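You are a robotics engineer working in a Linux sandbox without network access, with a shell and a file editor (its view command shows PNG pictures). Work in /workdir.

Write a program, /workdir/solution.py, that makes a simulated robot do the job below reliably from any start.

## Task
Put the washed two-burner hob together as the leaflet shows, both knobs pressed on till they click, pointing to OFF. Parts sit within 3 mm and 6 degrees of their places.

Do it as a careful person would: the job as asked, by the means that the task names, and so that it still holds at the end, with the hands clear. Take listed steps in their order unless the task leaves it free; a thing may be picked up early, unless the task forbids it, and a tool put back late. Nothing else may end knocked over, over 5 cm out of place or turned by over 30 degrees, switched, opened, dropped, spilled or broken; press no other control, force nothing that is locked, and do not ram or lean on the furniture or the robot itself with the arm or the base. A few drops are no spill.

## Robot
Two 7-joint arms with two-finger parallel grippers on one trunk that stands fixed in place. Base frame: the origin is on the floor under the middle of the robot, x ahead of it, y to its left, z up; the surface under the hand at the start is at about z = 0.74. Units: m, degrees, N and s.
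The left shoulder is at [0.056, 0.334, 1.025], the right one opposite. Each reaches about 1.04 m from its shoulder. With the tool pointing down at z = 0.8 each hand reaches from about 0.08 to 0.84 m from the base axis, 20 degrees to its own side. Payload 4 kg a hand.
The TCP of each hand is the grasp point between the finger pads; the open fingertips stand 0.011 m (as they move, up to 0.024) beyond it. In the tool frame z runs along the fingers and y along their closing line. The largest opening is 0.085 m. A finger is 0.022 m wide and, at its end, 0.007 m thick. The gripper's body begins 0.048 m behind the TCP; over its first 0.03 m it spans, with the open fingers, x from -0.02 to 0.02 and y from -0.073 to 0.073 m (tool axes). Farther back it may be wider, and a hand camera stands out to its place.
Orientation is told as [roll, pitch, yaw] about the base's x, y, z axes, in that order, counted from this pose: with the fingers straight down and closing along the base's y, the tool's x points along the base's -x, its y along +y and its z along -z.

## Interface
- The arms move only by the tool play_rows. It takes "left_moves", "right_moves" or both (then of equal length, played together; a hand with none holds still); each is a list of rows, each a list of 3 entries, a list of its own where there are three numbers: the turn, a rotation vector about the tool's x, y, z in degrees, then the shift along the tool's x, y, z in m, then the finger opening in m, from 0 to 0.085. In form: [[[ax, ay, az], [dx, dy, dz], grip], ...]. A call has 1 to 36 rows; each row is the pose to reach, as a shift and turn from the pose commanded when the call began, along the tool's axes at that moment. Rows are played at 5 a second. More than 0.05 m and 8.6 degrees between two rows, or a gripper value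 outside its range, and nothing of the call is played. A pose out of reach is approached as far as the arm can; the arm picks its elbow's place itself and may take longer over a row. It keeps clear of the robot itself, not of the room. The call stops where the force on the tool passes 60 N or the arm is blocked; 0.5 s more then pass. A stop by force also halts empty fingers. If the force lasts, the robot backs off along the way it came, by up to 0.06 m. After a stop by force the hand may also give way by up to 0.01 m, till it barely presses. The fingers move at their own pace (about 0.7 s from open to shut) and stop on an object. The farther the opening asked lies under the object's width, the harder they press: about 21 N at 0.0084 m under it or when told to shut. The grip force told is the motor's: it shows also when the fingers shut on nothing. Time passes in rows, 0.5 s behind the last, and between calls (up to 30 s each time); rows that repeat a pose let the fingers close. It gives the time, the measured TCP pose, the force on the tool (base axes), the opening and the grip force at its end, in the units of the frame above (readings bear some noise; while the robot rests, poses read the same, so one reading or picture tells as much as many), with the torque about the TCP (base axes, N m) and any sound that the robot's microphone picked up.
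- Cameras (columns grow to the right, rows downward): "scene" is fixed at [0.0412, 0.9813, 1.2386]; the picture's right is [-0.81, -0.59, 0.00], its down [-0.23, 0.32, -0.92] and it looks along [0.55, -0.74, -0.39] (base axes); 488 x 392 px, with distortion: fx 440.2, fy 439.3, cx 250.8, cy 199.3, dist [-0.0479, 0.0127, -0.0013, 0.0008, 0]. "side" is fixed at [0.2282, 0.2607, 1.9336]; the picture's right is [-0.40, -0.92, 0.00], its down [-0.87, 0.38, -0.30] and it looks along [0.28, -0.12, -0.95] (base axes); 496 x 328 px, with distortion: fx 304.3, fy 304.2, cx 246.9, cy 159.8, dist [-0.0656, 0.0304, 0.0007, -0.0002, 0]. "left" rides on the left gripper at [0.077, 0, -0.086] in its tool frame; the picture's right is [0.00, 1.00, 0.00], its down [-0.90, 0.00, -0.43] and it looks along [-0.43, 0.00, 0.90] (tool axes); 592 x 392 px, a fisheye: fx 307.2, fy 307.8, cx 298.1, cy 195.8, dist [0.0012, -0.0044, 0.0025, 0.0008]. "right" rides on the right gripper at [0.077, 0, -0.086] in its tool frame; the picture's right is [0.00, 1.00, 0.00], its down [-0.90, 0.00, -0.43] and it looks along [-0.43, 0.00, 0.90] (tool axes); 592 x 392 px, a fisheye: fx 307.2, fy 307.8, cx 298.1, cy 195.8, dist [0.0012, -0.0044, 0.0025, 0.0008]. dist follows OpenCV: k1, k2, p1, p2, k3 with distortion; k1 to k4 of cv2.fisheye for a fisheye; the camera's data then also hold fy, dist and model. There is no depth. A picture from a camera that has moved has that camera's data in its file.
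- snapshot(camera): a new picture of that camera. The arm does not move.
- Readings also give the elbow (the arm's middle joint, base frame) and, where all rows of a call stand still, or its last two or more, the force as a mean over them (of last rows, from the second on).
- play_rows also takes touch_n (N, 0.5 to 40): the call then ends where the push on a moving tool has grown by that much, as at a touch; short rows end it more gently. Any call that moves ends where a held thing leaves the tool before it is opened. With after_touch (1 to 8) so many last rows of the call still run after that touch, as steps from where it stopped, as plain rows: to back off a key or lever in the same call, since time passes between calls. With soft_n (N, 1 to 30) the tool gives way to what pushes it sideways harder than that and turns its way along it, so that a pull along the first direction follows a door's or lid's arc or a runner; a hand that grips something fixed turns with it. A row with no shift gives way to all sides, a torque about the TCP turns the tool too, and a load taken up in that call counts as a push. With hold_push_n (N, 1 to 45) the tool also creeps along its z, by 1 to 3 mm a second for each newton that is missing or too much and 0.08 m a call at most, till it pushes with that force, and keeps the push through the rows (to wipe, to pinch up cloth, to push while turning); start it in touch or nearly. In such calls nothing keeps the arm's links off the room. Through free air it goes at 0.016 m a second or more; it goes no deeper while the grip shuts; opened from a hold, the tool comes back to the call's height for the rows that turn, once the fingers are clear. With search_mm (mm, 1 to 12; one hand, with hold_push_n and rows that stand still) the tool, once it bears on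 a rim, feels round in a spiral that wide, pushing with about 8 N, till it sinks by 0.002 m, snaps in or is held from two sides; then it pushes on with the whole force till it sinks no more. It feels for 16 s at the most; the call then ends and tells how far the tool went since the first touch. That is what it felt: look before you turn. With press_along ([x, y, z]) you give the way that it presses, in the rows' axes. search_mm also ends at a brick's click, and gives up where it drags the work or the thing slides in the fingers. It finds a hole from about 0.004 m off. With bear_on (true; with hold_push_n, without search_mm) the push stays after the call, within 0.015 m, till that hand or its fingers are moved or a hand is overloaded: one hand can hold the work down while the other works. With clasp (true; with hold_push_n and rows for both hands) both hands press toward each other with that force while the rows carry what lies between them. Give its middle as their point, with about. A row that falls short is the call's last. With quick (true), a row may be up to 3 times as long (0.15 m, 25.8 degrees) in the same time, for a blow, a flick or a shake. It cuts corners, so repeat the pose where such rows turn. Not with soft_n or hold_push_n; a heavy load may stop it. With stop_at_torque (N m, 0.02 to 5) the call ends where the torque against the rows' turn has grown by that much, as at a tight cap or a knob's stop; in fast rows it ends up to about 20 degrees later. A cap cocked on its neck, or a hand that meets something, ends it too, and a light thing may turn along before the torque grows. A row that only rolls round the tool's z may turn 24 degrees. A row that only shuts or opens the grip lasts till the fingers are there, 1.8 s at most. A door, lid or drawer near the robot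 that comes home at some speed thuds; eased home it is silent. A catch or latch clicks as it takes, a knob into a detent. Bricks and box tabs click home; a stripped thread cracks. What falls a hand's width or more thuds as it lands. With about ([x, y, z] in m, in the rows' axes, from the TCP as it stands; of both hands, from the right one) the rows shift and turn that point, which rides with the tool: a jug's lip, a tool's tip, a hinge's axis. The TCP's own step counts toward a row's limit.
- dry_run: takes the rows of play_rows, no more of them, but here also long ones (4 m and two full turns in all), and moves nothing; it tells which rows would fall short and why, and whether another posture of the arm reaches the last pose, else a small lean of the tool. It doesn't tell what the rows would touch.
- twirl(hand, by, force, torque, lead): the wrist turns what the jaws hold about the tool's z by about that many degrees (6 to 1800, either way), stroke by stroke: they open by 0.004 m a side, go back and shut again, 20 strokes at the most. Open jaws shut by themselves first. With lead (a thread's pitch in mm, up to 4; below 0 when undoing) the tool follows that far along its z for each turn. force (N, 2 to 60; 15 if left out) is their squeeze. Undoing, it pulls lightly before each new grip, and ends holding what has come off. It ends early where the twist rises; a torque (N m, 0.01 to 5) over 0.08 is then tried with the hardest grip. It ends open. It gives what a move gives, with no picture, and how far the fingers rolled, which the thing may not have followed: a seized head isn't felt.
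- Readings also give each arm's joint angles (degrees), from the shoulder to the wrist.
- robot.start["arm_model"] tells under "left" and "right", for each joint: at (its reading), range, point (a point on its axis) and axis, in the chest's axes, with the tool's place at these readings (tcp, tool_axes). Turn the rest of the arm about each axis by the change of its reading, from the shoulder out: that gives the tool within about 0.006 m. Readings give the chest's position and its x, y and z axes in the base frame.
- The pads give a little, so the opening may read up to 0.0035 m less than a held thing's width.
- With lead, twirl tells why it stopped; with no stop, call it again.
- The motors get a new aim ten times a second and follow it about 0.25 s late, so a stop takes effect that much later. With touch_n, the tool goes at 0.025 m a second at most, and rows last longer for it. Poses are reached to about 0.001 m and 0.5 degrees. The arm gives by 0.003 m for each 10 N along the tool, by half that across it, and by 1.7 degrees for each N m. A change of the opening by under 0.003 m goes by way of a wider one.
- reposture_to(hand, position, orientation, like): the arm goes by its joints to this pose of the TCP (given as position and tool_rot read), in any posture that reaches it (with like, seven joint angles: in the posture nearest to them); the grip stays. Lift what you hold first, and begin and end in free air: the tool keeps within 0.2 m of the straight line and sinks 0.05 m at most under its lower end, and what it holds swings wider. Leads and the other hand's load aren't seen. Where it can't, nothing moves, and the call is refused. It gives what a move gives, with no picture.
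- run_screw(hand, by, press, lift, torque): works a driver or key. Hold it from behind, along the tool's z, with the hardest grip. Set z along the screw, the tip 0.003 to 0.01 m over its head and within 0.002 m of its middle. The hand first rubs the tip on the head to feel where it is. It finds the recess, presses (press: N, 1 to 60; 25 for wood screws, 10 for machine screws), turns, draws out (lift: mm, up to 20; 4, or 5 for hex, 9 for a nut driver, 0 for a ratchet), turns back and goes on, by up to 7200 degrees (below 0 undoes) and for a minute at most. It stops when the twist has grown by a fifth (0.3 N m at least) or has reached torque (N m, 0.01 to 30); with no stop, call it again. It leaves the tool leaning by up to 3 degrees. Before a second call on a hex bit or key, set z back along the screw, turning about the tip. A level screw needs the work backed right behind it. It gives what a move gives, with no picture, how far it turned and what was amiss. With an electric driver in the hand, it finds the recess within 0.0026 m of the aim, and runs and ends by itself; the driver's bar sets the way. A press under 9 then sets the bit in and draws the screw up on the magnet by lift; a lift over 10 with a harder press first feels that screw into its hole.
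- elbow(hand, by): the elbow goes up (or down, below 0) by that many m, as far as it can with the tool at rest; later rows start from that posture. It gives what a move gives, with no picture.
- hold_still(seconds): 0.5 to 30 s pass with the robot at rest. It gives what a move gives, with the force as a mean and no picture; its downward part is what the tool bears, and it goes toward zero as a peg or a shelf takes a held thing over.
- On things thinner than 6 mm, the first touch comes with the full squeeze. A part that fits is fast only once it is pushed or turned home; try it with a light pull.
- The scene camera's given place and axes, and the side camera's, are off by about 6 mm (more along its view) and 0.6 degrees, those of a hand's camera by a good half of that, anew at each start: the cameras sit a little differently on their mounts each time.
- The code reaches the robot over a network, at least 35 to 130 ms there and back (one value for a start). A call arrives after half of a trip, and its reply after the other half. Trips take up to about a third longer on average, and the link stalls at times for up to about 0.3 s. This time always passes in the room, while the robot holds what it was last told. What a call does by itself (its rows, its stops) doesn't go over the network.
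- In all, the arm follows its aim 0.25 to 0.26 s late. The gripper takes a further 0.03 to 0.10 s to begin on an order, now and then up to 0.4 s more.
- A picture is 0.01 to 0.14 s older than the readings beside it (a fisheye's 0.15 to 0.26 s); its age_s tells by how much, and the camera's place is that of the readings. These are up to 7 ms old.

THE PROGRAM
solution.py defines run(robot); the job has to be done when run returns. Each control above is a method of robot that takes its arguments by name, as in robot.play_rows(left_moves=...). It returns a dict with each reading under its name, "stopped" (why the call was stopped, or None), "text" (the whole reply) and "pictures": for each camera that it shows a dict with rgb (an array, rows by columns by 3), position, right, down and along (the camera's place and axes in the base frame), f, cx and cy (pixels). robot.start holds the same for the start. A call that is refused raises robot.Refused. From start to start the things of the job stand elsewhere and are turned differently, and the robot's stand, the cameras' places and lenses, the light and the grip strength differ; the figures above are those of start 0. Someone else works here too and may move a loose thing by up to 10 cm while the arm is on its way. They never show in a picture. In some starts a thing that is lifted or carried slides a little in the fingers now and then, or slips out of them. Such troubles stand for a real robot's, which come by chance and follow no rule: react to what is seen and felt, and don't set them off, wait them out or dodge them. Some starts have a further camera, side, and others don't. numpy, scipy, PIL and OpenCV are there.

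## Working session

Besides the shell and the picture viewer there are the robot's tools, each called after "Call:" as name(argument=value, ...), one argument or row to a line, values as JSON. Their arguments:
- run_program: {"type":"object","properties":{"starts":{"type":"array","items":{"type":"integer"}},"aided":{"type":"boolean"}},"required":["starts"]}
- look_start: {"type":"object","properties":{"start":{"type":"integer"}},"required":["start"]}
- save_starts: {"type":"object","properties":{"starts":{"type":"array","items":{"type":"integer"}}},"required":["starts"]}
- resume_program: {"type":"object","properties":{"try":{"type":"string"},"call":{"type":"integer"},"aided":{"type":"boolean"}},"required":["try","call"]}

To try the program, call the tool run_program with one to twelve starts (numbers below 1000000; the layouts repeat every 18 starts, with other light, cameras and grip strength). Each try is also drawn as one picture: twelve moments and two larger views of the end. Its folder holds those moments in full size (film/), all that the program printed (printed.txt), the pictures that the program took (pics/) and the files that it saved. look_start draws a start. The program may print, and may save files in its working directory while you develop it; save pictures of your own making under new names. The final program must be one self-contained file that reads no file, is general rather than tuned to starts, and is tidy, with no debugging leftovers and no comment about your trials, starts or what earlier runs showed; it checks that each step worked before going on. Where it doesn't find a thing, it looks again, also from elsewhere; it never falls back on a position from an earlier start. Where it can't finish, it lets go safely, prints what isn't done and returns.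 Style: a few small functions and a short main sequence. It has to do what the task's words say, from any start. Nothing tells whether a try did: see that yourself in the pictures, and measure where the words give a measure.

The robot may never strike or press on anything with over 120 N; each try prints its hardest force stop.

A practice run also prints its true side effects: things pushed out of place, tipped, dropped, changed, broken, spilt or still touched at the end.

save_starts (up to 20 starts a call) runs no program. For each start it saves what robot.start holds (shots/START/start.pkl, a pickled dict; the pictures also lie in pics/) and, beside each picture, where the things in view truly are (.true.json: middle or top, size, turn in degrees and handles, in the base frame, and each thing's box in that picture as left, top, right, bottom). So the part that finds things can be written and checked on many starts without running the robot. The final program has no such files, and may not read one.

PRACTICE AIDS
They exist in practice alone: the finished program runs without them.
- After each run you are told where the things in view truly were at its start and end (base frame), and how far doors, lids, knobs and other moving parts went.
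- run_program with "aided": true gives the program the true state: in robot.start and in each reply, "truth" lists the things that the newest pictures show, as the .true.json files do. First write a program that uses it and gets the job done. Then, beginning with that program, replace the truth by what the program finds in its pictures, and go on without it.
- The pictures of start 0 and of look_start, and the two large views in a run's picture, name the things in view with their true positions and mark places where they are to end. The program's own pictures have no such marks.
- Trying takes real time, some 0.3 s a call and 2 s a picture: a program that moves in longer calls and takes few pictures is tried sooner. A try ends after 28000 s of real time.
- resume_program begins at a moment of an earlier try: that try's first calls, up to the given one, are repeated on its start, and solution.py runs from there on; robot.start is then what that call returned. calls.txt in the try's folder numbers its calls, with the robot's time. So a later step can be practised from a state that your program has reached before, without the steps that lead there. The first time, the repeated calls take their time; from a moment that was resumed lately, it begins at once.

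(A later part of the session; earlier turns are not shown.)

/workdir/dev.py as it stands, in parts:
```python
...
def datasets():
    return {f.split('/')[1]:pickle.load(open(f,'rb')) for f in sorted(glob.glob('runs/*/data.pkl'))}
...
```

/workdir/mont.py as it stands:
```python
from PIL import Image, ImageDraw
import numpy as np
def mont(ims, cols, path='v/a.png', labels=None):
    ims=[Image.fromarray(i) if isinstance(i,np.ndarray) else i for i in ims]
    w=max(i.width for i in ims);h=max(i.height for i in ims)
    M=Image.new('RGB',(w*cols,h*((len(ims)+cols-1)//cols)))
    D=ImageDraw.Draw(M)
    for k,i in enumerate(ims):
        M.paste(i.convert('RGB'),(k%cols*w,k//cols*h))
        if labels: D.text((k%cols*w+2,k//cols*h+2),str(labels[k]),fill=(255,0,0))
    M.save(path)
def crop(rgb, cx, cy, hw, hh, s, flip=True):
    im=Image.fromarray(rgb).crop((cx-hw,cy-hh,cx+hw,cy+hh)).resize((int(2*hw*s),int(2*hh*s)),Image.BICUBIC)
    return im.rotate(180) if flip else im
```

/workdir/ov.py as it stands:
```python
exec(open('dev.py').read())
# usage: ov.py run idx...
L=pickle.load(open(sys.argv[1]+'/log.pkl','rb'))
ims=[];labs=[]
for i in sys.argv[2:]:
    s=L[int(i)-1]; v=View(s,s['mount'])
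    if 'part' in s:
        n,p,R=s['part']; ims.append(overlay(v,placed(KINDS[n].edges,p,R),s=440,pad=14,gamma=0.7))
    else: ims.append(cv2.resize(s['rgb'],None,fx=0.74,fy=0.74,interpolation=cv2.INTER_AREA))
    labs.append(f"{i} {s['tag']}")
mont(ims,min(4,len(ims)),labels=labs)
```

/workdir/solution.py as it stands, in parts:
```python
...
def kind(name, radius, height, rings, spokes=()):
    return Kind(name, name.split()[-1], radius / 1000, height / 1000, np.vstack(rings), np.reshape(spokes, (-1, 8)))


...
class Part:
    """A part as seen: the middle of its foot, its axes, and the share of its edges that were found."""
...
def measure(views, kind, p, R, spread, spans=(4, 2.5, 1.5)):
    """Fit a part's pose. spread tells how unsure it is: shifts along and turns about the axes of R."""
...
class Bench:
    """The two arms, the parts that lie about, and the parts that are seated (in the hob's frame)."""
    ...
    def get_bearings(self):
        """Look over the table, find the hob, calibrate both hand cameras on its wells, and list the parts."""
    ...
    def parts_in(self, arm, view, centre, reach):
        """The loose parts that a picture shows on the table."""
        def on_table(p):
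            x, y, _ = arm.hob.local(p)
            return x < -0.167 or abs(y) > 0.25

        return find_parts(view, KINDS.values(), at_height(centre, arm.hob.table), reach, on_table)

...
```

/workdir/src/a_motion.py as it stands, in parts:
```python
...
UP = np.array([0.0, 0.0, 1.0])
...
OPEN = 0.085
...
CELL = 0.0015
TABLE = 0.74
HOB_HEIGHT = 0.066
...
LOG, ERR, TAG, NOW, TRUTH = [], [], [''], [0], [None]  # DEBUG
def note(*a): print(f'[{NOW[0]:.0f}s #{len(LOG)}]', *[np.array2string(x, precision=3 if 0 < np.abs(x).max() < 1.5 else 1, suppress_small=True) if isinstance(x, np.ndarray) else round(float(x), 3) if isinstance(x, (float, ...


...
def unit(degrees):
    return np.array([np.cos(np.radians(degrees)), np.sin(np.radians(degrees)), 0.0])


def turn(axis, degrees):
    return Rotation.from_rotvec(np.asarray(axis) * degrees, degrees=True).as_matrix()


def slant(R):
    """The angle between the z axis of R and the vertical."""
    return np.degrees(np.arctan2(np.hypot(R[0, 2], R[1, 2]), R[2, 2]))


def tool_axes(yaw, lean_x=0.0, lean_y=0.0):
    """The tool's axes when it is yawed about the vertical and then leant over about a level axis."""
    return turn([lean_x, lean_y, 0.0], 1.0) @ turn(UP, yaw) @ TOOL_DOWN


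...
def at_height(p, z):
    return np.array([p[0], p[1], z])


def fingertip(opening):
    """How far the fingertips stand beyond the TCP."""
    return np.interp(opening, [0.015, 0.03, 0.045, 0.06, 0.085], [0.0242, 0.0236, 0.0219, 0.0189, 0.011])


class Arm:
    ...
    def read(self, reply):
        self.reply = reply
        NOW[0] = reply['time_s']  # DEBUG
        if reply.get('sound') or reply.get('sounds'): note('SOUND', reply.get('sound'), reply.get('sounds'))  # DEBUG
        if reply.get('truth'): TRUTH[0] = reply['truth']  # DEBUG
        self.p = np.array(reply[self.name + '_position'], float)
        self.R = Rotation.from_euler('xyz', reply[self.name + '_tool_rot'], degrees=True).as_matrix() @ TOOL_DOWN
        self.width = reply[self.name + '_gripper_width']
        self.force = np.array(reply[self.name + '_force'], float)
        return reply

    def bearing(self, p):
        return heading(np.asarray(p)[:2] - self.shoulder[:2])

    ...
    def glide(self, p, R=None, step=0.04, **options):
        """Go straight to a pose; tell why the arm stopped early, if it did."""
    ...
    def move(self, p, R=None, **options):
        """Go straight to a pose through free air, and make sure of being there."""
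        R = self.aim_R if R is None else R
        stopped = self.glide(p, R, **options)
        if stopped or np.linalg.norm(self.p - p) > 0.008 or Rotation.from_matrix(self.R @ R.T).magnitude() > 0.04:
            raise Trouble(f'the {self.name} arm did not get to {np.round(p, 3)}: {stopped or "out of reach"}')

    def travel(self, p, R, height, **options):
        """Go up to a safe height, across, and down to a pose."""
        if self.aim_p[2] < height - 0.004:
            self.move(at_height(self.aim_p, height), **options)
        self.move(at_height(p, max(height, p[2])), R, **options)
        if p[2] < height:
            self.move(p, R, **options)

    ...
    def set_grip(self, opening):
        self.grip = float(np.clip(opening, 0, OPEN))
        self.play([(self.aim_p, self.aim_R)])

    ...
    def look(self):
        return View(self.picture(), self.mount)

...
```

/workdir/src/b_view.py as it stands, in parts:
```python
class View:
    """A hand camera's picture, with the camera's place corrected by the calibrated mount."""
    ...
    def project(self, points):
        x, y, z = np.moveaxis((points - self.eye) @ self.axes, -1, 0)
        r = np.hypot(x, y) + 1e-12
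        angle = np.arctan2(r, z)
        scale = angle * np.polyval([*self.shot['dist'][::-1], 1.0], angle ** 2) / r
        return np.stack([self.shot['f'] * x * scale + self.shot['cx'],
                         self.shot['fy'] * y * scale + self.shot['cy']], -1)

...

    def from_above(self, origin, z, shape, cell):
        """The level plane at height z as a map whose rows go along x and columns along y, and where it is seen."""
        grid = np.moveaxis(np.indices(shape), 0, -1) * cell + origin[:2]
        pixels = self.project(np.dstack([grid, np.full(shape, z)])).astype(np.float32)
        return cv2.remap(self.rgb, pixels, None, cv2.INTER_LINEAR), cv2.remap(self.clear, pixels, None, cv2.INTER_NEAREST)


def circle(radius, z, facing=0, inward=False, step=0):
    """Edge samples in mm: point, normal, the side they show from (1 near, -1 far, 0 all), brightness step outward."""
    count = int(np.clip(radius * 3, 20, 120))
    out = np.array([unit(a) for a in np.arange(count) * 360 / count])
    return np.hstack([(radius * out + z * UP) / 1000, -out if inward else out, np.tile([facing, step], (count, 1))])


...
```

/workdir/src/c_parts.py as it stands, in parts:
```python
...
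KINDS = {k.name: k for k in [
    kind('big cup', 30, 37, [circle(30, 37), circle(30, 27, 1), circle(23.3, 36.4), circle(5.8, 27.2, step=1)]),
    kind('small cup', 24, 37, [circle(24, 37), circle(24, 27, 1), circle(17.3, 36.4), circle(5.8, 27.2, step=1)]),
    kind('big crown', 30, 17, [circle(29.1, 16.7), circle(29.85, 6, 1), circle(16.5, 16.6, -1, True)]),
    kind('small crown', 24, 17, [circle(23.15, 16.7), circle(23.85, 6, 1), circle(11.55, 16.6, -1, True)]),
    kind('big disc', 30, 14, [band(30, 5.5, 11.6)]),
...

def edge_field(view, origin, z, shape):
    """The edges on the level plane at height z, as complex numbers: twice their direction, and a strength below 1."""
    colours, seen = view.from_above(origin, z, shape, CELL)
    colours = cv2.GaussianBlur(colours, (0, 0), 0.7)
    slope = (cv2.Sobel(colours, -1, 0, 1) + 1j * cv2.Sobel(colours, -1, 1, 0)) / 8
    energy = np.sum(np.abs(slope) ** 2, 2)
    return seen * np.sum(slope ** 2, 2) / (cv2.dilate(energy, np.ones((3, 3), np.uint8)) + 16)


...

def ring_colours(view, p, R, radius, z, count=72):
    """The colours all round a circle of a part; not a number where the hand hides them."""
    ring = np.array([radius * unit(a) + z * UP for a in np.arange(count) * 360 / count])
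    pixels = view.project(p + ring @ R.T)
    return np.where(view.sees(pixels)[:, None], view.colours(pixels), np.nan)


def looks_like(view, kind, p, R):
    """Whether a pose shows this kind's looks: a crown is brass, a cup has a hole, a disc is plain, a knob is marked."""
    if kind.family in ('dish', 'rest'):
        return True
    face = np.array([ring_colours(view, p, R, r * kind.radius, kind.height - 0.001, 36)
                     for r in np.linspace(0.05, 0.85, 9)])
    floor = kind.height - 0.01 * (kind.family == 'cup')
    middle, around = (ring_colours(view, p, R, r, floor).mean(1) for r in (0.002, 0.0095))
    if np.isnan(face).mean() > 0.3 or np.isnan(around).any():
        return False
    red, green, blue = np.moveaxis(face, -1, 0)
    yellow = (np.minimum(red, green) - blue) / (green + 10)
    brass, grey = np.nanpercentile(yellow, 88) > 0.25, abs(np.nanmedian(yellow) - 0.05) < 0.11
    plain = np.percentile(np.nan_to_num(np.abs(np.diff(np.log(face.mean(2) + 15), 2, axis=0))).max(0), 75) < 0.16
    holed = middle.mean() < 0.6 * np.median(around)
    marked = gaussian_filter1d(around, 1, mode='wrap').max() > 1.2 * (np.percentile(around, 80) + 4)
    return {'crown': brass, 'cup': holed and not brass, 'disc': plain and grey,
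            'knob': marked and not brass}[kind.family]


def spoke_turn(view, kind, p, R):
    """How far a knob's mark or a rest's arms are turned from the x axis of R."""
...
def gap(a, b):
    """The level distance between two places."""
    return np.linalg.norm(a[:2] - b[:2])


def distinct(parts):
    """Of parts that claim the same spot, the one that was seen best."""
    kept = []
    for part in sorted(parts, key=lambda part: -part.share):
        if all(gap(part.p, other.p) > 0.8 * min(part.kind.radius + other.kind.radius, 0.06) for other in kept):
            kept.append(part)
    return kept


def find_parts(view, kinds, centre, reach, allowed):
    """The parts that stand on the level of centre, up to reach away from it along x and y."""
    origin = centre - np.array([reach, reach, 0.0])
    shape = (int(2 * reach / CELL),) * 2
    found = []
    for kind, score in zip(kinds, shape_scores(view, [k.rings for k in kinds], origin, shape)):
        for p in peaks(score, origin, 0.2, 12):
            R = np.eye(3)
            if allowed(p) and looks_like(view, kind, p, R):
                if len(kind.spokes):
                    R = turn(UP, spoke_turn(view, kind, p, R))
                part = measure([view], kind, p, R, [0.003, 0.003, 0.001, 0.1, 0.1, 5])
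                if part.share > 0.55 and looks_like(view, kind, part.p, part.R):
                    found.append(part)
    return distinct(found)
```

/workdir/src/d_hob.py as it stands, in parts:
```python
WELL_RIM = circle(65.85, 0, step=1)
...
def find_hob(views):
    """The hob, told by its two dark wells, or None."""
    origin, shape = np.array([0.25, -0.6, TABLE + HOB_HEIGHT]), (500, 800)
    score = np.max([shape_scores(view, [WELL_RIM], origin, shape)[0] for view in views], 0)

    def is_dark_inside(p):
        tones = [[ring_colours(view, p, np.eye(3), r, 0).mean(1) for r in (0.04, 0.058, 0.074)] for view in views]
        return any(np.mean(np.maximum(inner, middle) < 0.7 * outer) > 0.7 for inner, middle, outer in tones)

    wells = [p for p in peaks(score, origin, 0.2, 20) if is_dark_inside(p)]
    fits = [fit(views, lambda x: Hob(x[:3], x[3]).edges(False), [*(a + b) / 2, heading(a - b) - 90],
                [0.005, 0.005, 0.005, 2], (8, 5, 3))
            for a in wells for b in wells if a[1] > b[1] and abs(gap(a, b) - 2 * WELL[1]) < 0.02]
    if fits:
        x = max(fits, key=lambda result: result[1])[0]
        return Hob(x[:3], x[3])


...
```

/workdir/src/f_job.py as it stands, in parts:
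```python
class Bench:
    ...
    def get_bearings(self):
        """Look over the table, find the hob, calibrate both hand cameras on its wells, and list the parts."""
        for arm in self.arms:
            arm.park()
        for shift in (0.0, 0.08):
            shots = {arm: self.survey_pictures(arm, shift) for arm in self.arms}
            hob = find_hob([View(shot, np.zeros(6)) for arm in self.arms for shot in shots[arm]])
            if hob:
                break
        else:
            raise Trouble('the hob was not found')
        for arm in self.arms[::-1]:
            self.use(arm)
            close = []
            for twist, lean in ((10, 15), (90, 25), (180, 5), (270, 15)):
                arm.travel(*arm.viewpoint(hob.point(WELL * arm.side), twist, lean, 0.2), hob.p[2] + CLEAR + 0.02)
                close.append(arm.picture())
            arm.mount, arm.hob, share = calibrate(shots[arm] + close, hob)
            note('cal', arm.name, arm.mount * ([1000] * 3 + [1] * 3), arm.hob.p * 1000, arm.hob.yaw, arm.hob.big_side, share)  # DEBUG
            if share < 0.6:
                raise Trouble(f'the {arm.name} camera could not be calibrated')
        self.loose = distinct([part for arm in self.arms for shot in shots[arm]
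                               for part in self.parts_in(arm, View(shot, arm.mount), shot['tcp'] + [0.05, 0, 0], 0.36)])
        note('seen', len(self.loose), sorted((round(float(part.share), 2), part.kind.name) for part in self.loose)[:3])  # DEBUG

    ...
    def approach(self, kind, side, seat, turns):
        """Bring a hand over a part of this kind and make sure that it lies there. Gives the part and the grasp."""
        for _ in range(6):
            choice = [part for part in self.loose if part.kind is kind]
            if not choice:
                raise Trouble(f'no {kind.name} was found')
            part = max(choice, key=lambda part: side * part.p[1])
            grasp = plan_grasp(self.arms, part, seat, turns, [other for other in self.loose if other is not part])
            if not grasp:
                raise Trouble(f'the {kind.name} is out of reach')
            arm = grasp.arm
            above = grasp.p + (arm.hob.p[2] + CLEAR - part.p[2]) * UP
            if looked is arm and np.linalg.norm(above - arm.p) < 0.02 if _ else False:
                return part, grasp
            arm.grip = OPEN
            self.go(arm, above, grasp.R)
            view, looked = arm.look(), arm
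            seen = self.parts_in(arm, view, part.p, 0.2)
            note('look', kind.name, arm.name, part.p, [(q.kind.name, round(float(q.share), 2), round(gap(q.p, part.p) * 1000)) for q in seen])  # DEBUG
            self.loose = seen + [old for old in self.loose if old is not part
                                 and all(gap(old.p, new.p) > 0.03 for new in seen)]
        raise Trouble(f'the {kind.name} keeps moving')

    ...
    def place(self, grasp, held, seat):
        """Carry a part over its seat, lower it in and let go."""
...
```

```bash
cd /workdir && cut -c1-400 runs/012_start2/printed.txt | grep -v above
```

```text
[60s #12] cal right [ 3.1  1.9  2.7  0.2 -0.4 -0. ] [641.3  72.2 806.6] -0.008 1 0.926
[93s #16] cal left [-0.618 -0.798 -0.493 -0.258 -0.1   -0.145] [642.3  73.4 805.4] 0.017 1 0.953
[93s #16] seen 12 [(0.87, 'big crown'), (0.88, 'rest'), (0.9, 'rest')]
[93s #16] ===== big cup 1
[110s #17] look big cup left [0.422 0.312 0.74 ] [('big disc', 1.0, 104), ('small crown', 0.95, 148), ('big cup', 0.88, 0)]
[116s #17] down stopped in row 11 (left hand): the force on the tool changed by as much as was asked; the commanded pose now lies on the row's line, as far along as the tool got [-0.6 -0.1  8.5] lean 0.006 twist 198.702
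[116s #17] TROUBLE the fingers met something on the way down to the big cup
[120s #18] ===== small cup -1
[135s #19] look small cup right [ 0.372 -0.168  0.739] [('small disc', 1.0, 103), ('big crown', 0.96, 120), ('small cup', 0.94, 2), ('dish', 0.9, 228)]
[142s #19] down None [ 1.08  -0.028  0.131] lean 0.005 twist 58.033
[144s #19] grip 47.6 [ 0.2  0.  -0.2]
[150s #20] in hand [-0.288 -0.624  0.663] [0.256 0.412 0.001] 0.729 w 47.6
[157s #20] seat False [ 0.335 -0.243  0.719] [-2.8  0.   3.3] None
[164s #21] check [ 0.005 -0.409  0.938] [-0.546  0.596 -0.   ] 0.877
[164s #21]    truth {'name': 'small burner cup', 'centre': [0.642, -0.062, 0.794], 'size': [0.048, 0.048, 0.037], 'yaw': 13.0, 'tilt': 0, 'foot_top_z': [0.776, 0.813]}
[164s #21] ===== dish 1
[174s #22] look dish left [0.562 0.514 0.739] [('dish', 0.85, 0)]
[180s #22] down None [0.212 0.407 0.242] lean 0.061 twist 59.055
[182s #22] grip 16.8 [ 0.6 -0.4  0.8]
[187s #23] in hand [-1.461 -0.586  0.717] [ 0.461 -0.716 -0.003] 0.357 w 16.1
[187s #23] TROUBLE the dish is not seen in the fingers
[191s #24] ===== dish -1
[202s #25] look dish right [ 0.535 -0.327  0.74 ] [('small disc', 0.88, 147), ('dish', 0.84, 1)]
[209s #25] down None [-0.081  0.404 -0.002] lean 0.014 twist 73.528
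[210s #25] grip 16.1 [0.7 0.2 0.4]
[211s #25] STOP stopped in row 4 (right hand): the held thing left the tool; the commanded pose is now the measured one
[211s #25] TROUBLE the right arm did not get to [ 0.469 -0.345  0.894]: stopped in row 4 (right hand): the held thing left the tool; the commanded pose is now the measured one
[215s #26] ===== big crown 1
[226s #27] look big crown left [ 0.399 -0.051  0.74 ] [('knob', 0.98, 93), ('knob', 0.94, 99), ('big crown', 0.91, 2)]
[232s #27] down None [-0.486  0.322 -1.165] lean 0.01 twist 63.584
[234s #27] grip 59.4 [0.5 0.  0.1]
[240s #28] in hand [ 0.581 -0.353 -0.947] [ 0.01   0.555 -0.001] 0.842 w 59.4
[246s #28] seat False [ 0.1  1.6 -4.9] [ 0.7  0.4 -1.5] None
[251s #29] check [-1.079  0.542  0.093] [ 0.422  0.217 -0.   ] 0.38
[251s #29]    truth {'name': 'big flame crown', 'centre': [0.64, 0.212, 0.796], 'size': [0.06, 0.06, 0.017], 'yaw': -51.0, 'tilt': 0, 'foot_top_z': [0.788, 0.805]}
[251s #29] ===== small crown -1
[263s #30] look small crown right [0.404 0.166 0.739] [('knob', 0.98, 132), ('knob', 0.92, 131), ('small crown', 0.89, 2), ('big cup', 0.79, 83)]
[269s #30] down None [-1.164  0.625 -0.392] lean 0.001 twist 40.403
[271s #30] grip 47.0 [-0.2  0.3  0.3]
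[278s #31] in hand [-0.159 -0.234 -0.903] [-0.262  1.128  0.   ] 0.82 w 47.0
[284s #31] seat True [ 0.575 -0.549  1.339] [ 0.2 -0.2  0.3] None
[289s #32] check [ 0.323 -0.605  0.306] [-0.33   0.491  0.   ] 0.699
[289s #32]    truth {'name': 'small flame crown', 'centre': [0.641, -0.063, 0.815], 'size': [0.048, 0.048, 0.017], 'yaw': -122.0, 'tilt': 0, 'foot_top_z': [0.807, 0.824]}
[289s #32] ===== big disc 1
[301s #33] look big disc left [0.383 0.409 0.74 ] [('big disc', 1.0, 0)]
[307s #33] down None [-0.062 -0.369  0.718] lean 0.009 twist 62.26
[309s #33] grip 59.5 [-0.1  0.  -0.1]
[315s #34] in hand [-1.079 -0.334  0.416] [-0.162 -0.412  0.   ] 0.985 w 59.5
[321s #34] seat False [-0.9  0.7 -3.1] [-0.1 -0.1 -0.6] None
[327s #35] check [ 0.2 -0.9  2. ] [-0.  -4.8  0. ] 0.378
[327s #35]    truth {'name': 'big burner disc', 'centre': [0.64, 0.205, 0.81], 'size': [0.06, 0.06, 0.014], 'yaw': -90.0, 'tilt': 3, 'foot_top_z': [0.801, 0.819]}
[327s #35] ===== small disc -1
[338s #36] look small disc right [ 0.401 -0.267  0.74 ] [('dish', 0.81, 145)]
[338s #36] TROUBLE no small disc was found
[342s #37] ===== rest 1
[352s #38] look rest left [0.783 0.463 0.74 ] [('rest', 0.85, 2)]
[359s #39] look rest left [0.785 0.464 0.739] [('rest', 0.86, 0)]
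[366s #39] down None [ 0.051 -0.95   0.667] lean 8.039 twist 227.233
[367s #39] grip 4.7 [-0.7 -0.6  0.1]
[373s #40] in hand [-2.5  0.8  1.8] [ 0.2 -2.6 -0.1] 0.973 w 4.7
[380s #40] seat True [ 0.2 -0.7  1.5] [ 0.1 -0.7 -2.1] None
[386s #41] check [-0.7  0.   2.5] [0.294 0.848 0.128] 0.717
[386s #41]    truth {'name': 'pot rest', 'centre': [0.641, 0.208, 0.824], 'size': [0.146, 0.146, 0.046], 'yaw': -90.0, 'tilt': 0, 'foot_top_z': [0.801, 0.847]}
[386s #41] ===== rest -1
[404s #42] look rest right [ 0.746 -0.352  0.74 ] [('rest', 0.94, 1)]
[411s #42] down None [-1.6  0.3 -1.2] lean 0.095 twist 176.457
[412s #42] grip 5.0 [1.4 0.  0.2]
[418s #43] in hand [-3.7  0.9  4.4] [-1.  -5.  -0.3] 0.818 w 5.0
[426s #43] seat False [ 0.831 -0.376 -1.315] [-0.7 -0.7  1.6] None
[431s #44] check [ 1. -0. -3.] [-0.872 -0.238  0.485] 0.797
[431s #44]    truth {'name': 'pot rest', 'centre': [0.642, -0.062, 0.821], 'size': [0.146, 0.146, 0.046], 'yaw': 90.0, 'tilt': 0, 'foot_top_z': [0.798, 0.844]}
[431s #44] ===== knob 1
[445s #45] look knob left [0.436 0.038 0.74 ] [('knob', 0.93, 2), ('knob', 0.93, 59)]
[452s #45] down None [ 0.783  0.182 -0.748] lean 0.011 twist 218.967
[453s #45] grip 32.5 [ 0.1  0.2 -0.1]
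[462s #46] in hand [-3.  -0.7  0.8] [ 0.041  1.07  -0.928] 0.919 w 32.5
[469s #46] seat True [ 0.104  0.586 -0.696] [ 0.7 -0.3  0. ] None
[482s #46] STOP stopped in row 3 (left hand): it sank and bears again, or is held from two sides; the commanded pose is now the measured one
[482s #46] press [ 0.4  1.  -2.1] [-0.3  0.5  0.5] stopped in row 3 (left hand): it sank and bears again, or is held from two sides; the commanded pose is now the measured one {'stopped': 'stopped in row 3 (left hand): it sank and bears again, or is held from two sides; the commanded pose is now the measured one', 'time_s': 481.8, 'the left tool went since the first touch': [0.0001, 0.0, -0.0015],
[487s #47] check [ 0.058  0.276 -1.094] [-1.024  0.437 -0.573] 0.967
[487s #47]    truth {'name': 'control knob', 'centre': [0.507, 0.123, 0.819], 'size': [0.034, 0.034, 0.022], 'yaw': -93.0, 'tilt': 0, 'foot_top_z': [0.808, 0.83]}
[487s #47] ===== knob -1
[491s #48] look knob left [0.378 0.039 0.739] [('knob', 0.93, 0)]
[497s #48] down None [-0.5  1.9 -1.4] lean 0.002 twist 83.923
[498s #48] grip 32.6 [ 0.  -0.1 -0.3]
[509s #49] in hand [2.5 0.5 1. ] [ 0.811  1.218 -1.48 ] 0.821 w 32.6
[515s #49] seat True [ 0.2 -0.5  6.3] [-0.9 -0.1 -0.1] None
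[517s #49] STOP stopped in row 3 (left hand): it sank and bears again, or is held from two sides; the commanded pose is now the measured one
[517s #49] press [-0.3   -0.579 -1.363] [-0.2  0.6  0.7] stopped in row 3 (left hand): it sank and bears again, or is held from two sides; the commanded pose is now the measured one {'stopped': 'stopped in row 3 (left hand): it sank and bears again, or is held from two sides; the commanded pose is now the measured one', 'time_s': 516.8, 'the left tool went since the first touch': [-0.0007, 0.0, -0
[522s #50] check [-0.3 -0.5 -1.6] [ 0.698 -0.769 -0.156] 0.901
[522s #50]    truth {'name': 'control knob', 'centre': [0.507, 0.023, 0.819], 'size': [0.034, 0.034, 0.022], 'yaw': -90.0, 'tilt': 0, 'foot_top_z': [0.808, 0.83]}
```

```bash
cd /workdir && python ov.py runs/012_start2 23 36 46 47 18 26 43 41; grep above runs/012_start2/printed.txt | tail -12 | head -3
```

```text
[375s #40] above [ 0.3 -0.4 24. ]
[376s #40] above [ 0.6  0.3 19.8]
[377s #40] above [-0.3  0.2 16.7]
```

View /workdir/v/a.png

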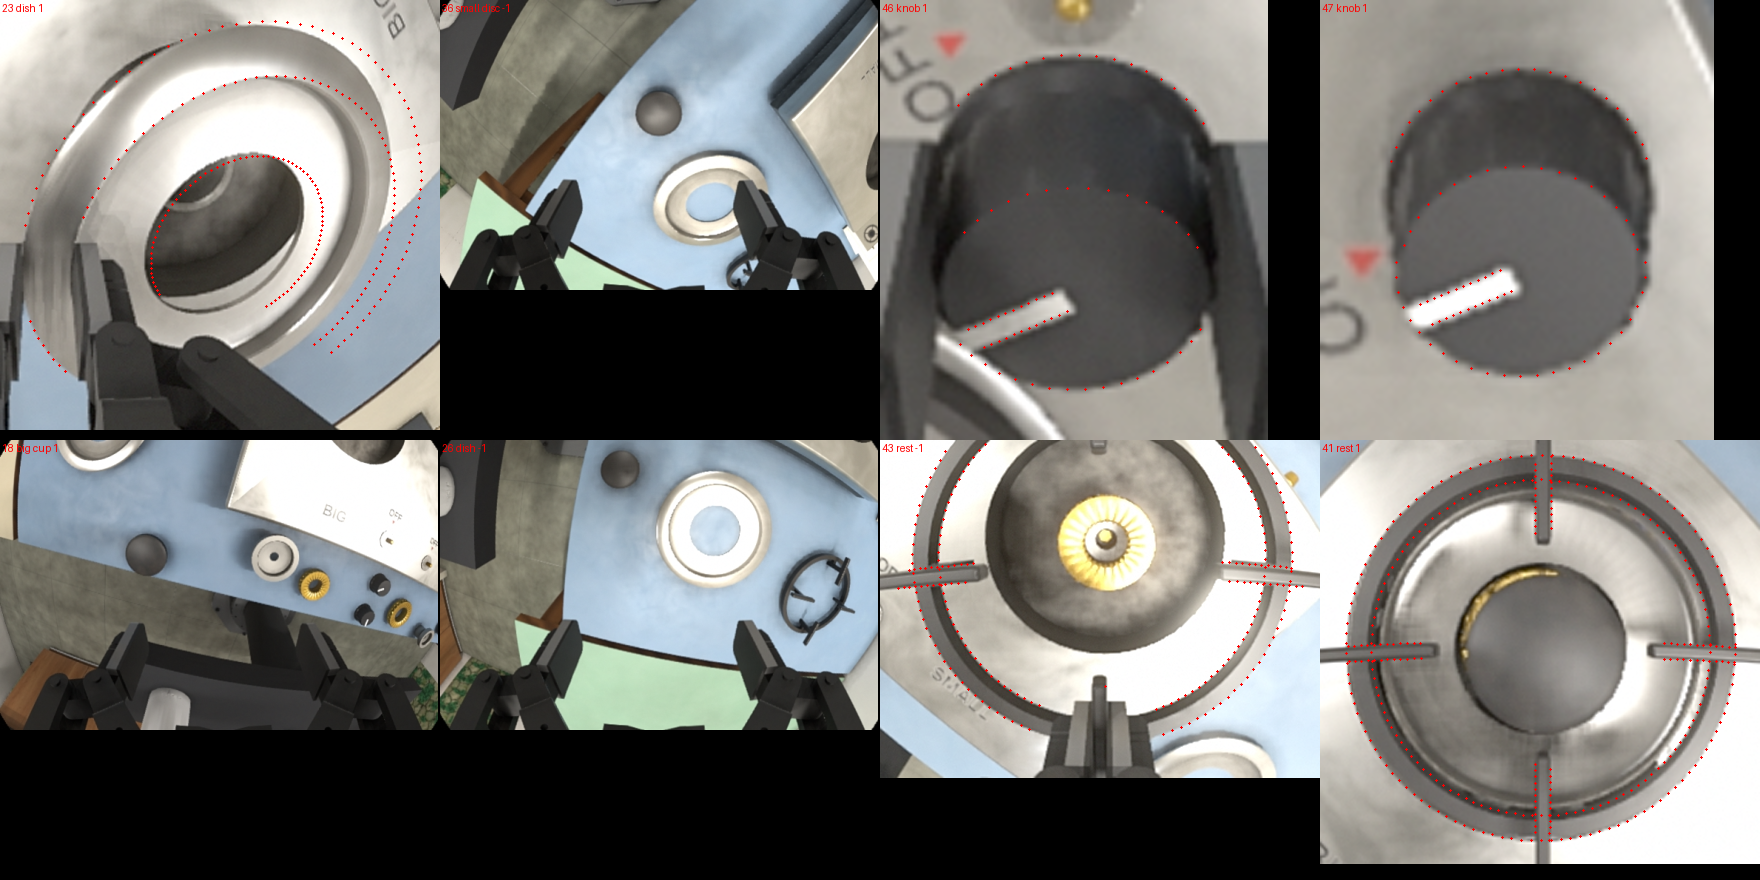

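```bash
cd /workdir && grep -n -i "dish" runs/006_start11/solution.py | head; cat > exp1.py <<'E'

def droop(arm, held):
    view = arm.look()
    g = arm.p + fingertip(arm.width) * arm.R[:, 2]
    p, R = arm.p + arm.R @ held.p, arm.R @ held.R
    best = None
    for a in range(-30, 31, 5):
        T = turn(arm.R[:, 0], a)
        q = measure([view], held.kind, g + T @ (p - g), T @ R, [0.002, 0.002, 0.002, 3, 3, 0.01], (8, 5, 3, 2))
        if best is None or q.share > best.share: best = q
    LOG[-1].update(part=(best.kind.name, best.p, best.R))
    out = (g - best.p); out[2] = 0; out /= np.linalg.norm(out)
    return f'droop {-np.degrees(np.arcsin(best.R[:, 2] @ out)):.1f} side {np.degrees(np.arcsin(best.R[:, 2] @ np.cross(UP, out))):.1f} share {best.share:.2f} w {arm.width * 1000:.1f} F {arm.reply[arm.name + "_finger_force"]} f {arm.force}'

def run(robot):
    bench = Bench(robot)
    try:
        bench.get_bearings()
        arm = bench.arms[0]
        part = max([p for p in bench.loose if p.kind.name == 'dish'], key=lambda p: p.p[1])
        for tip, alpha, grip in [(8, 0, 0), (4.5, 0, 0), (10, 0, 0), (6, 15, 0), (6, 25, 0), (4.5, 30, 0), (8, 12, 0), (8, 0, 0.012), (6, -10, 0)]:
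            TAG[0] = f'{tip} {alpha} {grip}'
            R0 = tool_axes(arm.bearing(part.p) + 90)
            out = R0[:, 1] * np.sign(R0[:, 1] @ (arm.shoulder - part.p))
            arm.grip = OPEN
            arm.travel(part.p + 0.0695 * out + 0.15 * UP, R0, 0.88)
            part = [q for q in bench.parts_in(arm, arm.look(), part.p, 0.2) if q.kind.name == 'dish'][0]
            part.p[2] = arm.hob.table
            R = turn(np.cross(out, UP), alpha) @ R0
            y = R[:, 1] * np.sign(R[:, 1] @ out)
            p = part.p + 0.0625 * out + tip / 1000 * UP + 0.008 * y - 0.0242 * R[:, 2]
            arm.grip = 0.026
            arm.move(p + 0.03 * UP, R)
            arm.glide(p + 0.004 * UP, step=0.005, touch_n=3)
            st = arm.glide(arm.aim_p + p - arm.p, step=0.002, touch_n=3)
            note('=== tip', tip, 'alpha', alpha, 'grip', grip, 'toolz.out', R[:, 2] @ out, bool(st), (arm.p - p) * 1000)
            arm.set_grip(grip)
            held = Part(part.kind, (part.p - arm.p) @ arm.R, arm.R.T @ part.R, 1)
            note('closed', arm.width * 1000, arm.force)
            arm.glide(p + 0.04 * UP, step=0.01)
            note(droop(arm, held))
            arm.glide(p + 0.04 * UP + 0.06 * out); arm.glide(p + 0.04 * UP); arm.read(robot.hold_still(seconds=5))
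            note(droop(arm, held))
            arm.glide(p + 0.002 * UP, step=0.005, touch_n=6)
            arm.set_grip(0.028)
            arm.glide(p + 0.03 * UP)
    except Trouble as trouble:
        print(trouble)
    finally:
        pickle.dump(LOG, open('log.pkl', 'wb'))
E
sed -i "s/if reply.get('sound') or reply.get('sounds'): note('SOUND', reply.get('sound'), reply.get('sounds'))/if reply.get('heard'): note('HEARD', reply.get('heard'))/" src/a_motion.py
cat src/*.py exp1.py > solution.py
```

```text
88:                             ('spill dish', [0, 0.056], 0.045, 0.7412, 0), ('pot rest', [-0.0545 * np.cos(np.radians(18)), -0.0545 * np.sin(np.radians(18))], 0.005, 0.772, 18)]:
98:        L.go(show, rot(0, 0, 90 if w > 0.01 and 'dish' not in nm else yaw)); L.take(robot.hold_still(seconds=2)); L.say('show')
99:        if 'dish' in nm: views(nm, show + [0, -0.056, -0.016], 0.23)
```

Call:
run_program(
  starts=[11],
  aided=true,
)

```text
start 11: the program ran to its end; ended at 344 s after 227 calls; force stops 0; side effects: none; picture: runs/013_start11/film.png
truly, at the start (base frame, m): big burner cup middle [0.317, 0.222, 0.758], turned -108.0 degrees; spill dish middle [0.444, 0.388, 0.746], turned -87.0 degrees; big flame crown middle [0.309, -0.105, 0.748], turned 50.0 degrees; big burner disc middle [0.306, 0.327, 0.747], turned 143.0 degrees; pot rest middle [0.689, 0.465, 0.763], turned 18.0 degrees; small burner cup middle [0.323, -0.203, 0.758], turned -131.0 degrees; spill dish middle [0.529, -0.355, 0.746], turned -89.0 degrees; small flame crown middle [0.314, 0.126, 0.748], turned -78.0 degrees; small burner disc middle [0.336, -0.324, 0.747], turned 31.0 degrees; pot rest middle [0.734, -0.366, 0.763], turned 47.0 degrees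; control knob middle [0.318, 0.041, 0.751], turned -77.0 degrees; control knob middle [0.315, -0.024, 0.751], turned -78.0 degrees; two-burner hob middle [0.521, 0.023, 0.779], turned -90.0 degrees; hob leaflet middle [0.796, 0.082, 0.873], turned -91.0 degrees
truly, at the end (base frame, m): big burner cup middle [0.317, 0.222, 0.758], turned -108.0 degrees; spill dish middle [0.478, 0.347, 0.746], turned -121.0 degrees; big flame crown middle [0.309, -0.105, 0.748], turned 50.0 degrees; big burner disc middle [0.306, 0.327, 0.747], turned 143.0 degrees; pot rest middle [0.689, 0.465, 0.763], turned 18.0 degrees; small burner cup middle [0.323, -0.203, 0.758], turned -131.0 degrees; spill dish middle [0.529, -0.355, 0.746], turned -89.0 degrees; small flame crown middle [0.314, 0.126, 0.748], turned -78.0 degrees; small burner disc middle [0.336, -0.324, 0.747], turned 31.0 degrees; pot rest middle [0.734, -0.366, 0.763], turned 47.0 degrees; control knob middle [0.318, 0.041, 0.751], turned -77.0 degrees; control knob middle [0.315, -0.024, 0.751], turned -78.0 degrees; two-burner hob middle [0.521, 0.023, 0.779], turned -90.0 degrees
4.8 side -1.8 share 0.30 w 0.0 F 35.9 f [ 0.8 -1.  -0.6]
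[125s #19] droop 15.2 side -2.1 share 0.32 w 0.0 F 36.4 f [ 0.  -0.6 -0.5]
[138s #20] === tip 4.5 alpha 0 grip 0 toolz.out 0.0 False [ 0.051 -1.309  0.326]
[139s #20] closed 16.8 [-0.4 -0.2  0.5]
[141s #21] droop 4.8 side -5.7 share 0.47 w 16.8 F 44.5 f [0.  0.2 0.9]
[151s #22] droop 5.0 side 0.4 share 0.60 w 16.8 F 44.6 f [ 0.1 -0.3  0.1]
[164s #23] === tip 10 alpha 0 grip 0 toolz.out 0.0 False [0.842 0.5   0.926]
[165s #23] closed 16.4 [-1.3  0.2  0.1]
[166s #23] STOP stopped in row 4 (left hand): the held thing left the tool; the commanded pose is now the measured one
[167s #24] droop 11.0 side -2.5 share 0.33 w 0.0 F 36.1 f [-0.2  0.2  0.9]
[177s #25] droop 16.6 side -1.8 share 0.31 w 0.0 F 36.6 f [ 0.3 -0.3 -0.2]
[190s #26] === tip 6 alpha 15 grip 0 toolz.out 0.259 False [0.088 0.799 0.08 ]
[191s #26] closed 16.2 [-0.2 -0.6  0.3]
[194s #27] droop 7.6 side -0.8 share 0.68 w 15.3 F 44.9 f [-0.2  0.8 -0.1]
[203s #28] droop 7.4 side -0.7 share 0.72 w 15.3 F 45.0 f [-0.7  0.7 -1. ]
[218s #29] === tip 6 alpha 25 grip 0 toolz.out 0.423 True [1.4 1.  1.6]
[219s #29] closed 0.0 [ 1.5 -0.4  4.6]
[221s #30] droop 5.7 side 0.5 share 0.52 w 0.0 F 36.2 f [-0.3 -0.4 -0.7]
[231s #31] droop 8.3 side 1.1 share 0.50 w 0.0 F 36.1 f [ 1.2  0.4 -0.2]
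[245s #32] === tip 4.5 alpha 30 grip 0 toolz.out 0.5 False [1.8 0.5 2.5]
[246s #32] closed 0.0 [ 2.4 -1.4  7.2]
[249s #33] droop 8.1 side 3.2 share 0.50 w 0.0 F 35.7 f [ 0.2  0.5 -0.2]
[258s #34] droop 10.5 side 3.0 share 0.45 w 0.0 F 36.6 f [ 0.4 -0.2 -0.8]
[272s #35] === tip 8 alpha 12 grip 0 toolz.out 0.208 False [ 0.168  0.702 -0.609]
[274s #35] closed 15.8 [-0.3 -1.1  0.2]
[276s #36] droop 1.6 side 0.2 share 0.61 w 15.2 F 45.1 f [ 0.6 -0.3 -0.9]
[285s #37] droop 2.0 side 0.1 share 0.61 w 15.1 F 44.8 f [ 0.9 -0.5 -0.6]
[299s #38] === tip 8 alpha 0 grip 0.012 toolz.out 0.0 False [-0.431 -0.477  0.426]
[300s #38] closed 15.2 [-0.8  0.2  1.1]
[302s #38] STOP stopped in row 4 (left hand): the held thing left the tool; the commanded pose is now the measured one
[303s #39] droop 19.8 side -2.2 share 0.36 w 11.8 F 0.2 f [0.4 0.3 0.6]
[312s #40] droop 21.5 side -0.5 share 0.35 w 11.8 F 0.1 f [-0.2  0.2  0.1]
[326s #41] === tip 6 alpha -10 grip 0 toolz.out -0.174 False [-0.504  0.66   0.282]
[328s #41] closed 14.5 [-0.5  0.  -0.5]
[330s #42] droop 18.0 side 0.6 share 0.73 w 13.6 F 44.9 f [0.8 1.5 0. ]
[339s #43] droop 18.7 side 2.4 share 0.73 w 13.6 F 44.9 f [-1.4  1.6 -0.3]
```

```bash
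cd /workdir && sed -n 4,9p runs/013_start11/printed.txt | cut -c1-200; sed -n 84,100p runs/006_start11/solution.py | cut -c1-220; python ov.py runs/013_start11 21 27 36 42
```

```text
[112s #17] === tip 8 alpha 0 grip 0 toolz.out 0.0 False [ 0.179 -1.052  1.126]
[113s #17] closed 15.7 [0.6 0.7 2.1]
[114s #17] STOP stopped in row 4 (left hand): the held thing left the tool; the commanded pose is now the measured one
[115s #18] droop 14.8 side -1.8 share 0.30 w 0.0 F 35.9 f [ 0.8 -1.  -0.6]
[125s #19] droop 15.2 side -2.1 share 0.32 w 0.0 F 36.4 f [ 0.  -0.6 -0.5]
[138s #20] === tip 4.5 alpha 0 grip 0 toolz.out 0.0 False [ 0.051 -1.309  0.326]
            out[f'{nm}_{k}'] = Rr.snap(); out[f'{nm}_{k}']['held'] = (L.p.copy(), L.R.copy())
        Rr.go(Rr.aim(c, dist + 0.1, Rv), Rv)
    def get(n): return np.array([t for t in T if t['name'] == n and t['centre'][1] > 0][0]['centre'])
    for nm, off, w, ztip, yaw in [('big burner cup', [0, 0], 0.06, 0.767, 0), ('small flame crown', [0, 0], 0.048, 0.746, 0), ('big burner disc', [0, 0], 0.06, 0.744, 0), ('control knob', [0, 0], 0.03, 0.748, 90),
                             ('spill dish', [0, 0.056], 0.045, 0.7412, 0), ('pot rest', [-0.0545 * np.cos(np.radians(18)), -0.0545 * np.sin(np.radians(18))], 0.005, 0.772, 18)]:
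        c = get(nm)[:2] + off
        L.go([*c, 0.9], rot(0, 0, yaw)); L.set_grip(min(0.085, w + 0.016))
        z = ztip + tip(w)
        L.goz(z + 0.025); L.goz(z, step=0.005, touch_n=5); L.say(nm + ' down')
        out[nm + '_pre'] = L.snap()
        L.set_grip(0.0); L.say('shut')
        L.goz(z + 0.03, step=0.01); L.say('up')
        out[nm + '_hand'] = L.snap()
        L.goz(0.95)
        L.go(show, rot(0, 0, 90 if w > 0.01 and 'dish' not in nm else yaw)); L.take(robot.hold_still(seconds=2)); L.say('show')
        if 'dish' in nm: views(nm, show + [0, -0.056, -0.016], 0.23)
        elif 'rest' in nm: views(nm, show + [0.05, 0.017, -0.035], 0.23)
```

View /workdir/v/a.png

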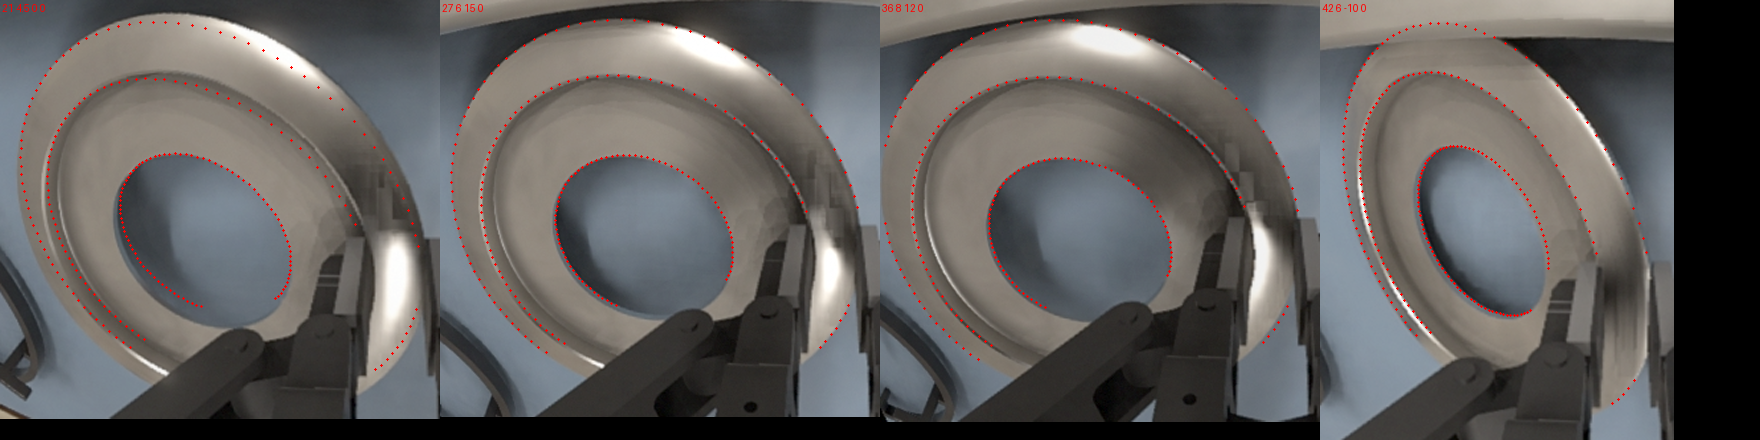

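```bash
cd /workdir && python - <<'E'
s=open('/workdir/src/b_view.py').read()
a=s.index('    def from_above(');b=s.index('def circle(')
s=s[:a]+'''    def unfold(self, origin, axes, shape):
        """A plane as a map whose rows go along its x axis and columns along its y axis, and where it is seen."""
        grid = origin + np.moveaxis(np.indices(shape), 0, -1) @ axes.T[:2] * CELL
        pixels = self.project(grid).astype(np.float32)
        return cv2.remap(self.rgb, pixels, None, cv2.INTER_LINEAR), cv2.remap(self.clear, pixels, None, cv2.INTER_NEAREST)


'''+s[b:]
open('/workdir/src/b_view.py','w').write(s)
s=open('/workdir/src/c_parts.py').read()
a=s.index('def edge_field(');b=s.index('def ring_colours(')
s=s[:a]+'''def edge_field(view, origin, axes, shape):
    """The edges on a plane, as complex numbers: twice their direction, and a strength below 1."""
    colours, seen = view.unfold(origin, axes, shape)
    colours = cv2.GaussianBlur(colours, (0, 0), 0.7)
    slope = (cv2.Sobel(colours, -1, 0, 1) + 1j * cv2.Sobel(colours, -1, 1, 0)) / 8
    energy = np.sum(np.abs(slope) ** 2, 2)
    return seen * np.sum(slope ** 2, 2) / (cv2.dilate(energy, np.ones((3, 3), np.uint8)) + 16)


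def likely_places(view, shapes, centre, axes, reach, count=12):
    """For each shape, the scores and places where its edges match best when it stands on a plane round centre."""
    half = int((reach + max(np.abs(edges[:, :2]).max() for edges in shapes)) / CELL)
    origin, shape = centre - axes @ [half * CELL, half * CELL, 0], (2 * half + 1, 2 * half + 1)
    within = np.abs(np.indices(shape) - half).max(0) * CELL <= reach
    fields = {}
    for edges in shapes:
        levels, cells = np.round(edges[:, 2] / 0.002), np.round(edges[:, :2] / CELL).astype(int)
        size = np.abs(cells).max()
        score = np.zeros(shape, np.float32)
        for level in set(levels):
            if level not in fields:
                fields[level] = edge_field(view, origin + 0.002 * level * axes[:, 2], axes, shape)
            stencil = np.zeros((2 * size + 1, 2 * size + 1), np.complex64)
            np.add.at(stencil, tuple((cells + size).T), (levels == level) * (edges[:, 3] + 1j * edges[:, 4]) ** 2)
            score += sum(cv2.filter2D(part(fields[level]).copy(), -1, part(stencil).copy()) for part in (np.real, np.imag))
        score *= within / np.sum(np.where(edges[:, 6] == 0, 1.0, 0.5))
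        peaks = np.argwhere((score == maximum_filter(score, 9)) & (score > 0.15))
        yield sorted(((score[i, j], origin + axes @ [i * CELL, j * CELL, 0]) for i, j in peaks), key=lambda peak: -peak[0])[:count]


'''+s[b:]
s=s.replace("    brass, grey = np.nanpercentile(yellow, 88) > 0.25, abs(np.nanmedian(yellow) - 0.05) < 0.11\n","")
s=s.replace("    yellow = (np.minimum(red, green) - blue) / (green + 10)\n","    brass = np.nanpercentile((np.minimum(red, green) - blue) / (green + 10), 88) > 0.25\n")
s=s.replace("'disc': plain and grey,\n            'knob'","'disc': plain, 'knob'")
s=s.replace("key=lambda part: -part.share):","key=lambda part: -part.share - 2 * part.kind.radius):")
a=s.index('def find_parts(')
s=s[:a]+'''def confirm(view, kind, p, R, tilt):
    """The part that a rough pose belongs to, or None. tilt is how unsure its slant is, in degrees."""
    if not looks_like(view, kind, p, R):
        return None
    if len(kind.spokes):
        R = R @ turn(UP, spoke_turn(view, kind, p, R))
    part = measure([view], kind, p, R, [0.003, 0.003, 0.001 + tilt / 1000, tilt, tilt, 5], (4 + tilt, 4, 2.5, 1.5))
    if part.share > (0.75 if kind.family == 'disc' else 0.55) and looks_like(view, kind, part.p, part.R):
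        return part


def find_parts(view, kinds, centre, reach, allowed):
    """The parts that stand upright on the level of centre, up to reach away from it along x and y."""
    places = likely_places(view, [kind.rings for kind in kinds], centre, np.eye(3), reach)
    found = [confirm(view, kind, p, np.eye(3), 0.1) for kind, best in zip(kinds, places) for _, p in best if allowed(p)]
    return distinct(filter(None, found))


def find_askew(view, kind, planes, reach):
    """The best sighting of a part that stands on one of the planes (a point and axes each), or None."""
    places = [(score, p, R) for centre, R in planes
              for score, p in next(likely_places(view, [kind.rings], centre, R, reach, 3))
              if looks_like(view, kind, p, R)]
    places.sort(key=lambda place: -place[0])
    found = [confirm(view, kind, p, R, 4) for _, p, R in places[:8]]
    return max(filter(None, found), key=lambda part: part.share, default=None)


def tilts(step, rings):
    """No tilt, and rings of tilts to all sides."""
    return [turn(unit(60 * k / max(ring, 1)), step * ring) for ring in range(rings + 1) for k in range(max(6 * ring, 1))]
'''
open('/workdir/src/c_parts.py','w').write(s)
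s=open('/workdir/src/d_hob.py').read()
a=s.index('    origin, shape = np.array([0.25');b=s.index('    fits = [')
s=s[:a]+'''    wells = []
    for view in views:
        below = at_height(view.eye + 0.1 * view.axes[:, 2], TABLE + HOB_HEIGHT)
        for _, p in next(likely_places(view, [WELL_RIM], below, np.eye(3), 0.3, 6)):
            inner, middle, outer = (ring_colours(view, p, np.eye(3), r, 0).mean(1) for r in (0.04, 0.058, 0.074))
            if np.mean(np.maximum(inner, middle) < 0.7 * outer) > 0.6 and all(gap(p, well) > 0.02 for well in wells):
                wells.append(p)
'''+s[b:]
open('/workdir/src/d_hob.py','w').write(s)
s=open('/workdir/src/f_job.py').read()
s=s.replace("shot['tcp'] + [0.05, 0, 0], 0.36)","shot['tcp'] + [0.03, 0, 0], 0.3)").replace("arm, view, part.p, 0.2)","arm, view, part.p, 0.15)")
open('/workdir/src/f_job.py','w').write(s)
E
cat > t12.py <<'E'
exec(open('dev.py').read())
import time
D=datasets()
for run,d in D.items():
    hob=np.array([t for t in d['truth'] if 'hob' in t['name']][0]['centre']); t0=time.time()
    H=find_hob([View(s,np.zeros(6)) for k,s in d.items() if 'survey' in k]); print(run,(H.p-hob)*1000,H.yaw,time.time()-t0)
L=pickle.load(open('runs/012_start2/log.pkl','rb')); s=L[35]
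print([(q.kind.name,q.share) for q in find_parts(View(s,s['mount']),KINDS.values(),np.array([0.4,-0.267,0.74]),0.15,lambda p:True)])
L=pickle.load(open('runs/013_start11/log.pkl','rb'))
for i in (21,22,27,28,36,37,42,43):
    s=L[i-1]; v=View(s,s['mount']); n,p,R=s['part']; g=s['tcp']+0.024*s['R'][:,2]; out=g-p; out[2]=0; out/=np.linalg.norm(out)
    t0=time.time(); p0=g-0.0695*out-0.006*UP
    q=find_askew(v,KINDS['dish'],[(g+T@(p0-g),T) for T in tilts(8,3)],0.008)
    print(i,q and (round(q.share,2),-np.degrees(np.arcsin(q.R[:,2]@out)).round(1),np.degrees(np.arcsin(q.R[:,2]@np.cross(UP,out))).round(1),(g-q.p)@q.R[:,2]*1000),round(time.time()-t0,1))
s=pickle.load(open('runs/011_start2/log.pkl','rb'))[23]; v=View(s,s['mount']); t0=time.time()
q=find_askew(v,KINDS['dish'],[(np.array([0.64,0.21,z]),T) for T in tilts(10,2) for z in (0.795,0.805,0.815)],0.1); print(q.p,slant(q.R),q.share,time.time()-t0)
E
python t12.py
```

```text
008_start0 [18.81 -2.97 26.42] -0.21976621308918798 1.061324119567871
008_start15 [24.14 -0.11 23.8 ] 0.20411598383321272 0.9925320148468018
009_start13 [14.99 -8.02 24.14] -0.3019298374741972 0.7966320514678955
009_start14 [19.42 -0.72 22.42] 0.07757017137698591 0.9283654689788818
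009_start4 [16.45 -4.96 25.82] -0.05710544134324052 0.8406431674957275
009_start6 [21.13  1.26 28.37] -0.044259260704267445 0.795386552810669
[('dish', np.float64(0.810077519379845))]
21 (np.float64(0.57), np.float64(2.7), np.float64(0.7), np.float64(1.6296302575302355)) 0.9
22 None 1.0
27 (np.float64(0.71), np.float64(7.3), np.float64(-0.7), np.float64(8.825684009697328)) 0.8
28 (np.float64(0.74), np.float64(7.4), np.float64(-0.7), np.float64(8.878697515786106)) 0.7
36 None 0.7
37 None 0.8
42 (np.float64(0.71), np.float64(18.0), np.float64(-0.3), np.float64(5.383814219528167)) 0.7
43 None 0.7
[0.65 0.23 0.8 ] 2.5540881018303887 0.5591397849462365 2.211331367492676
```

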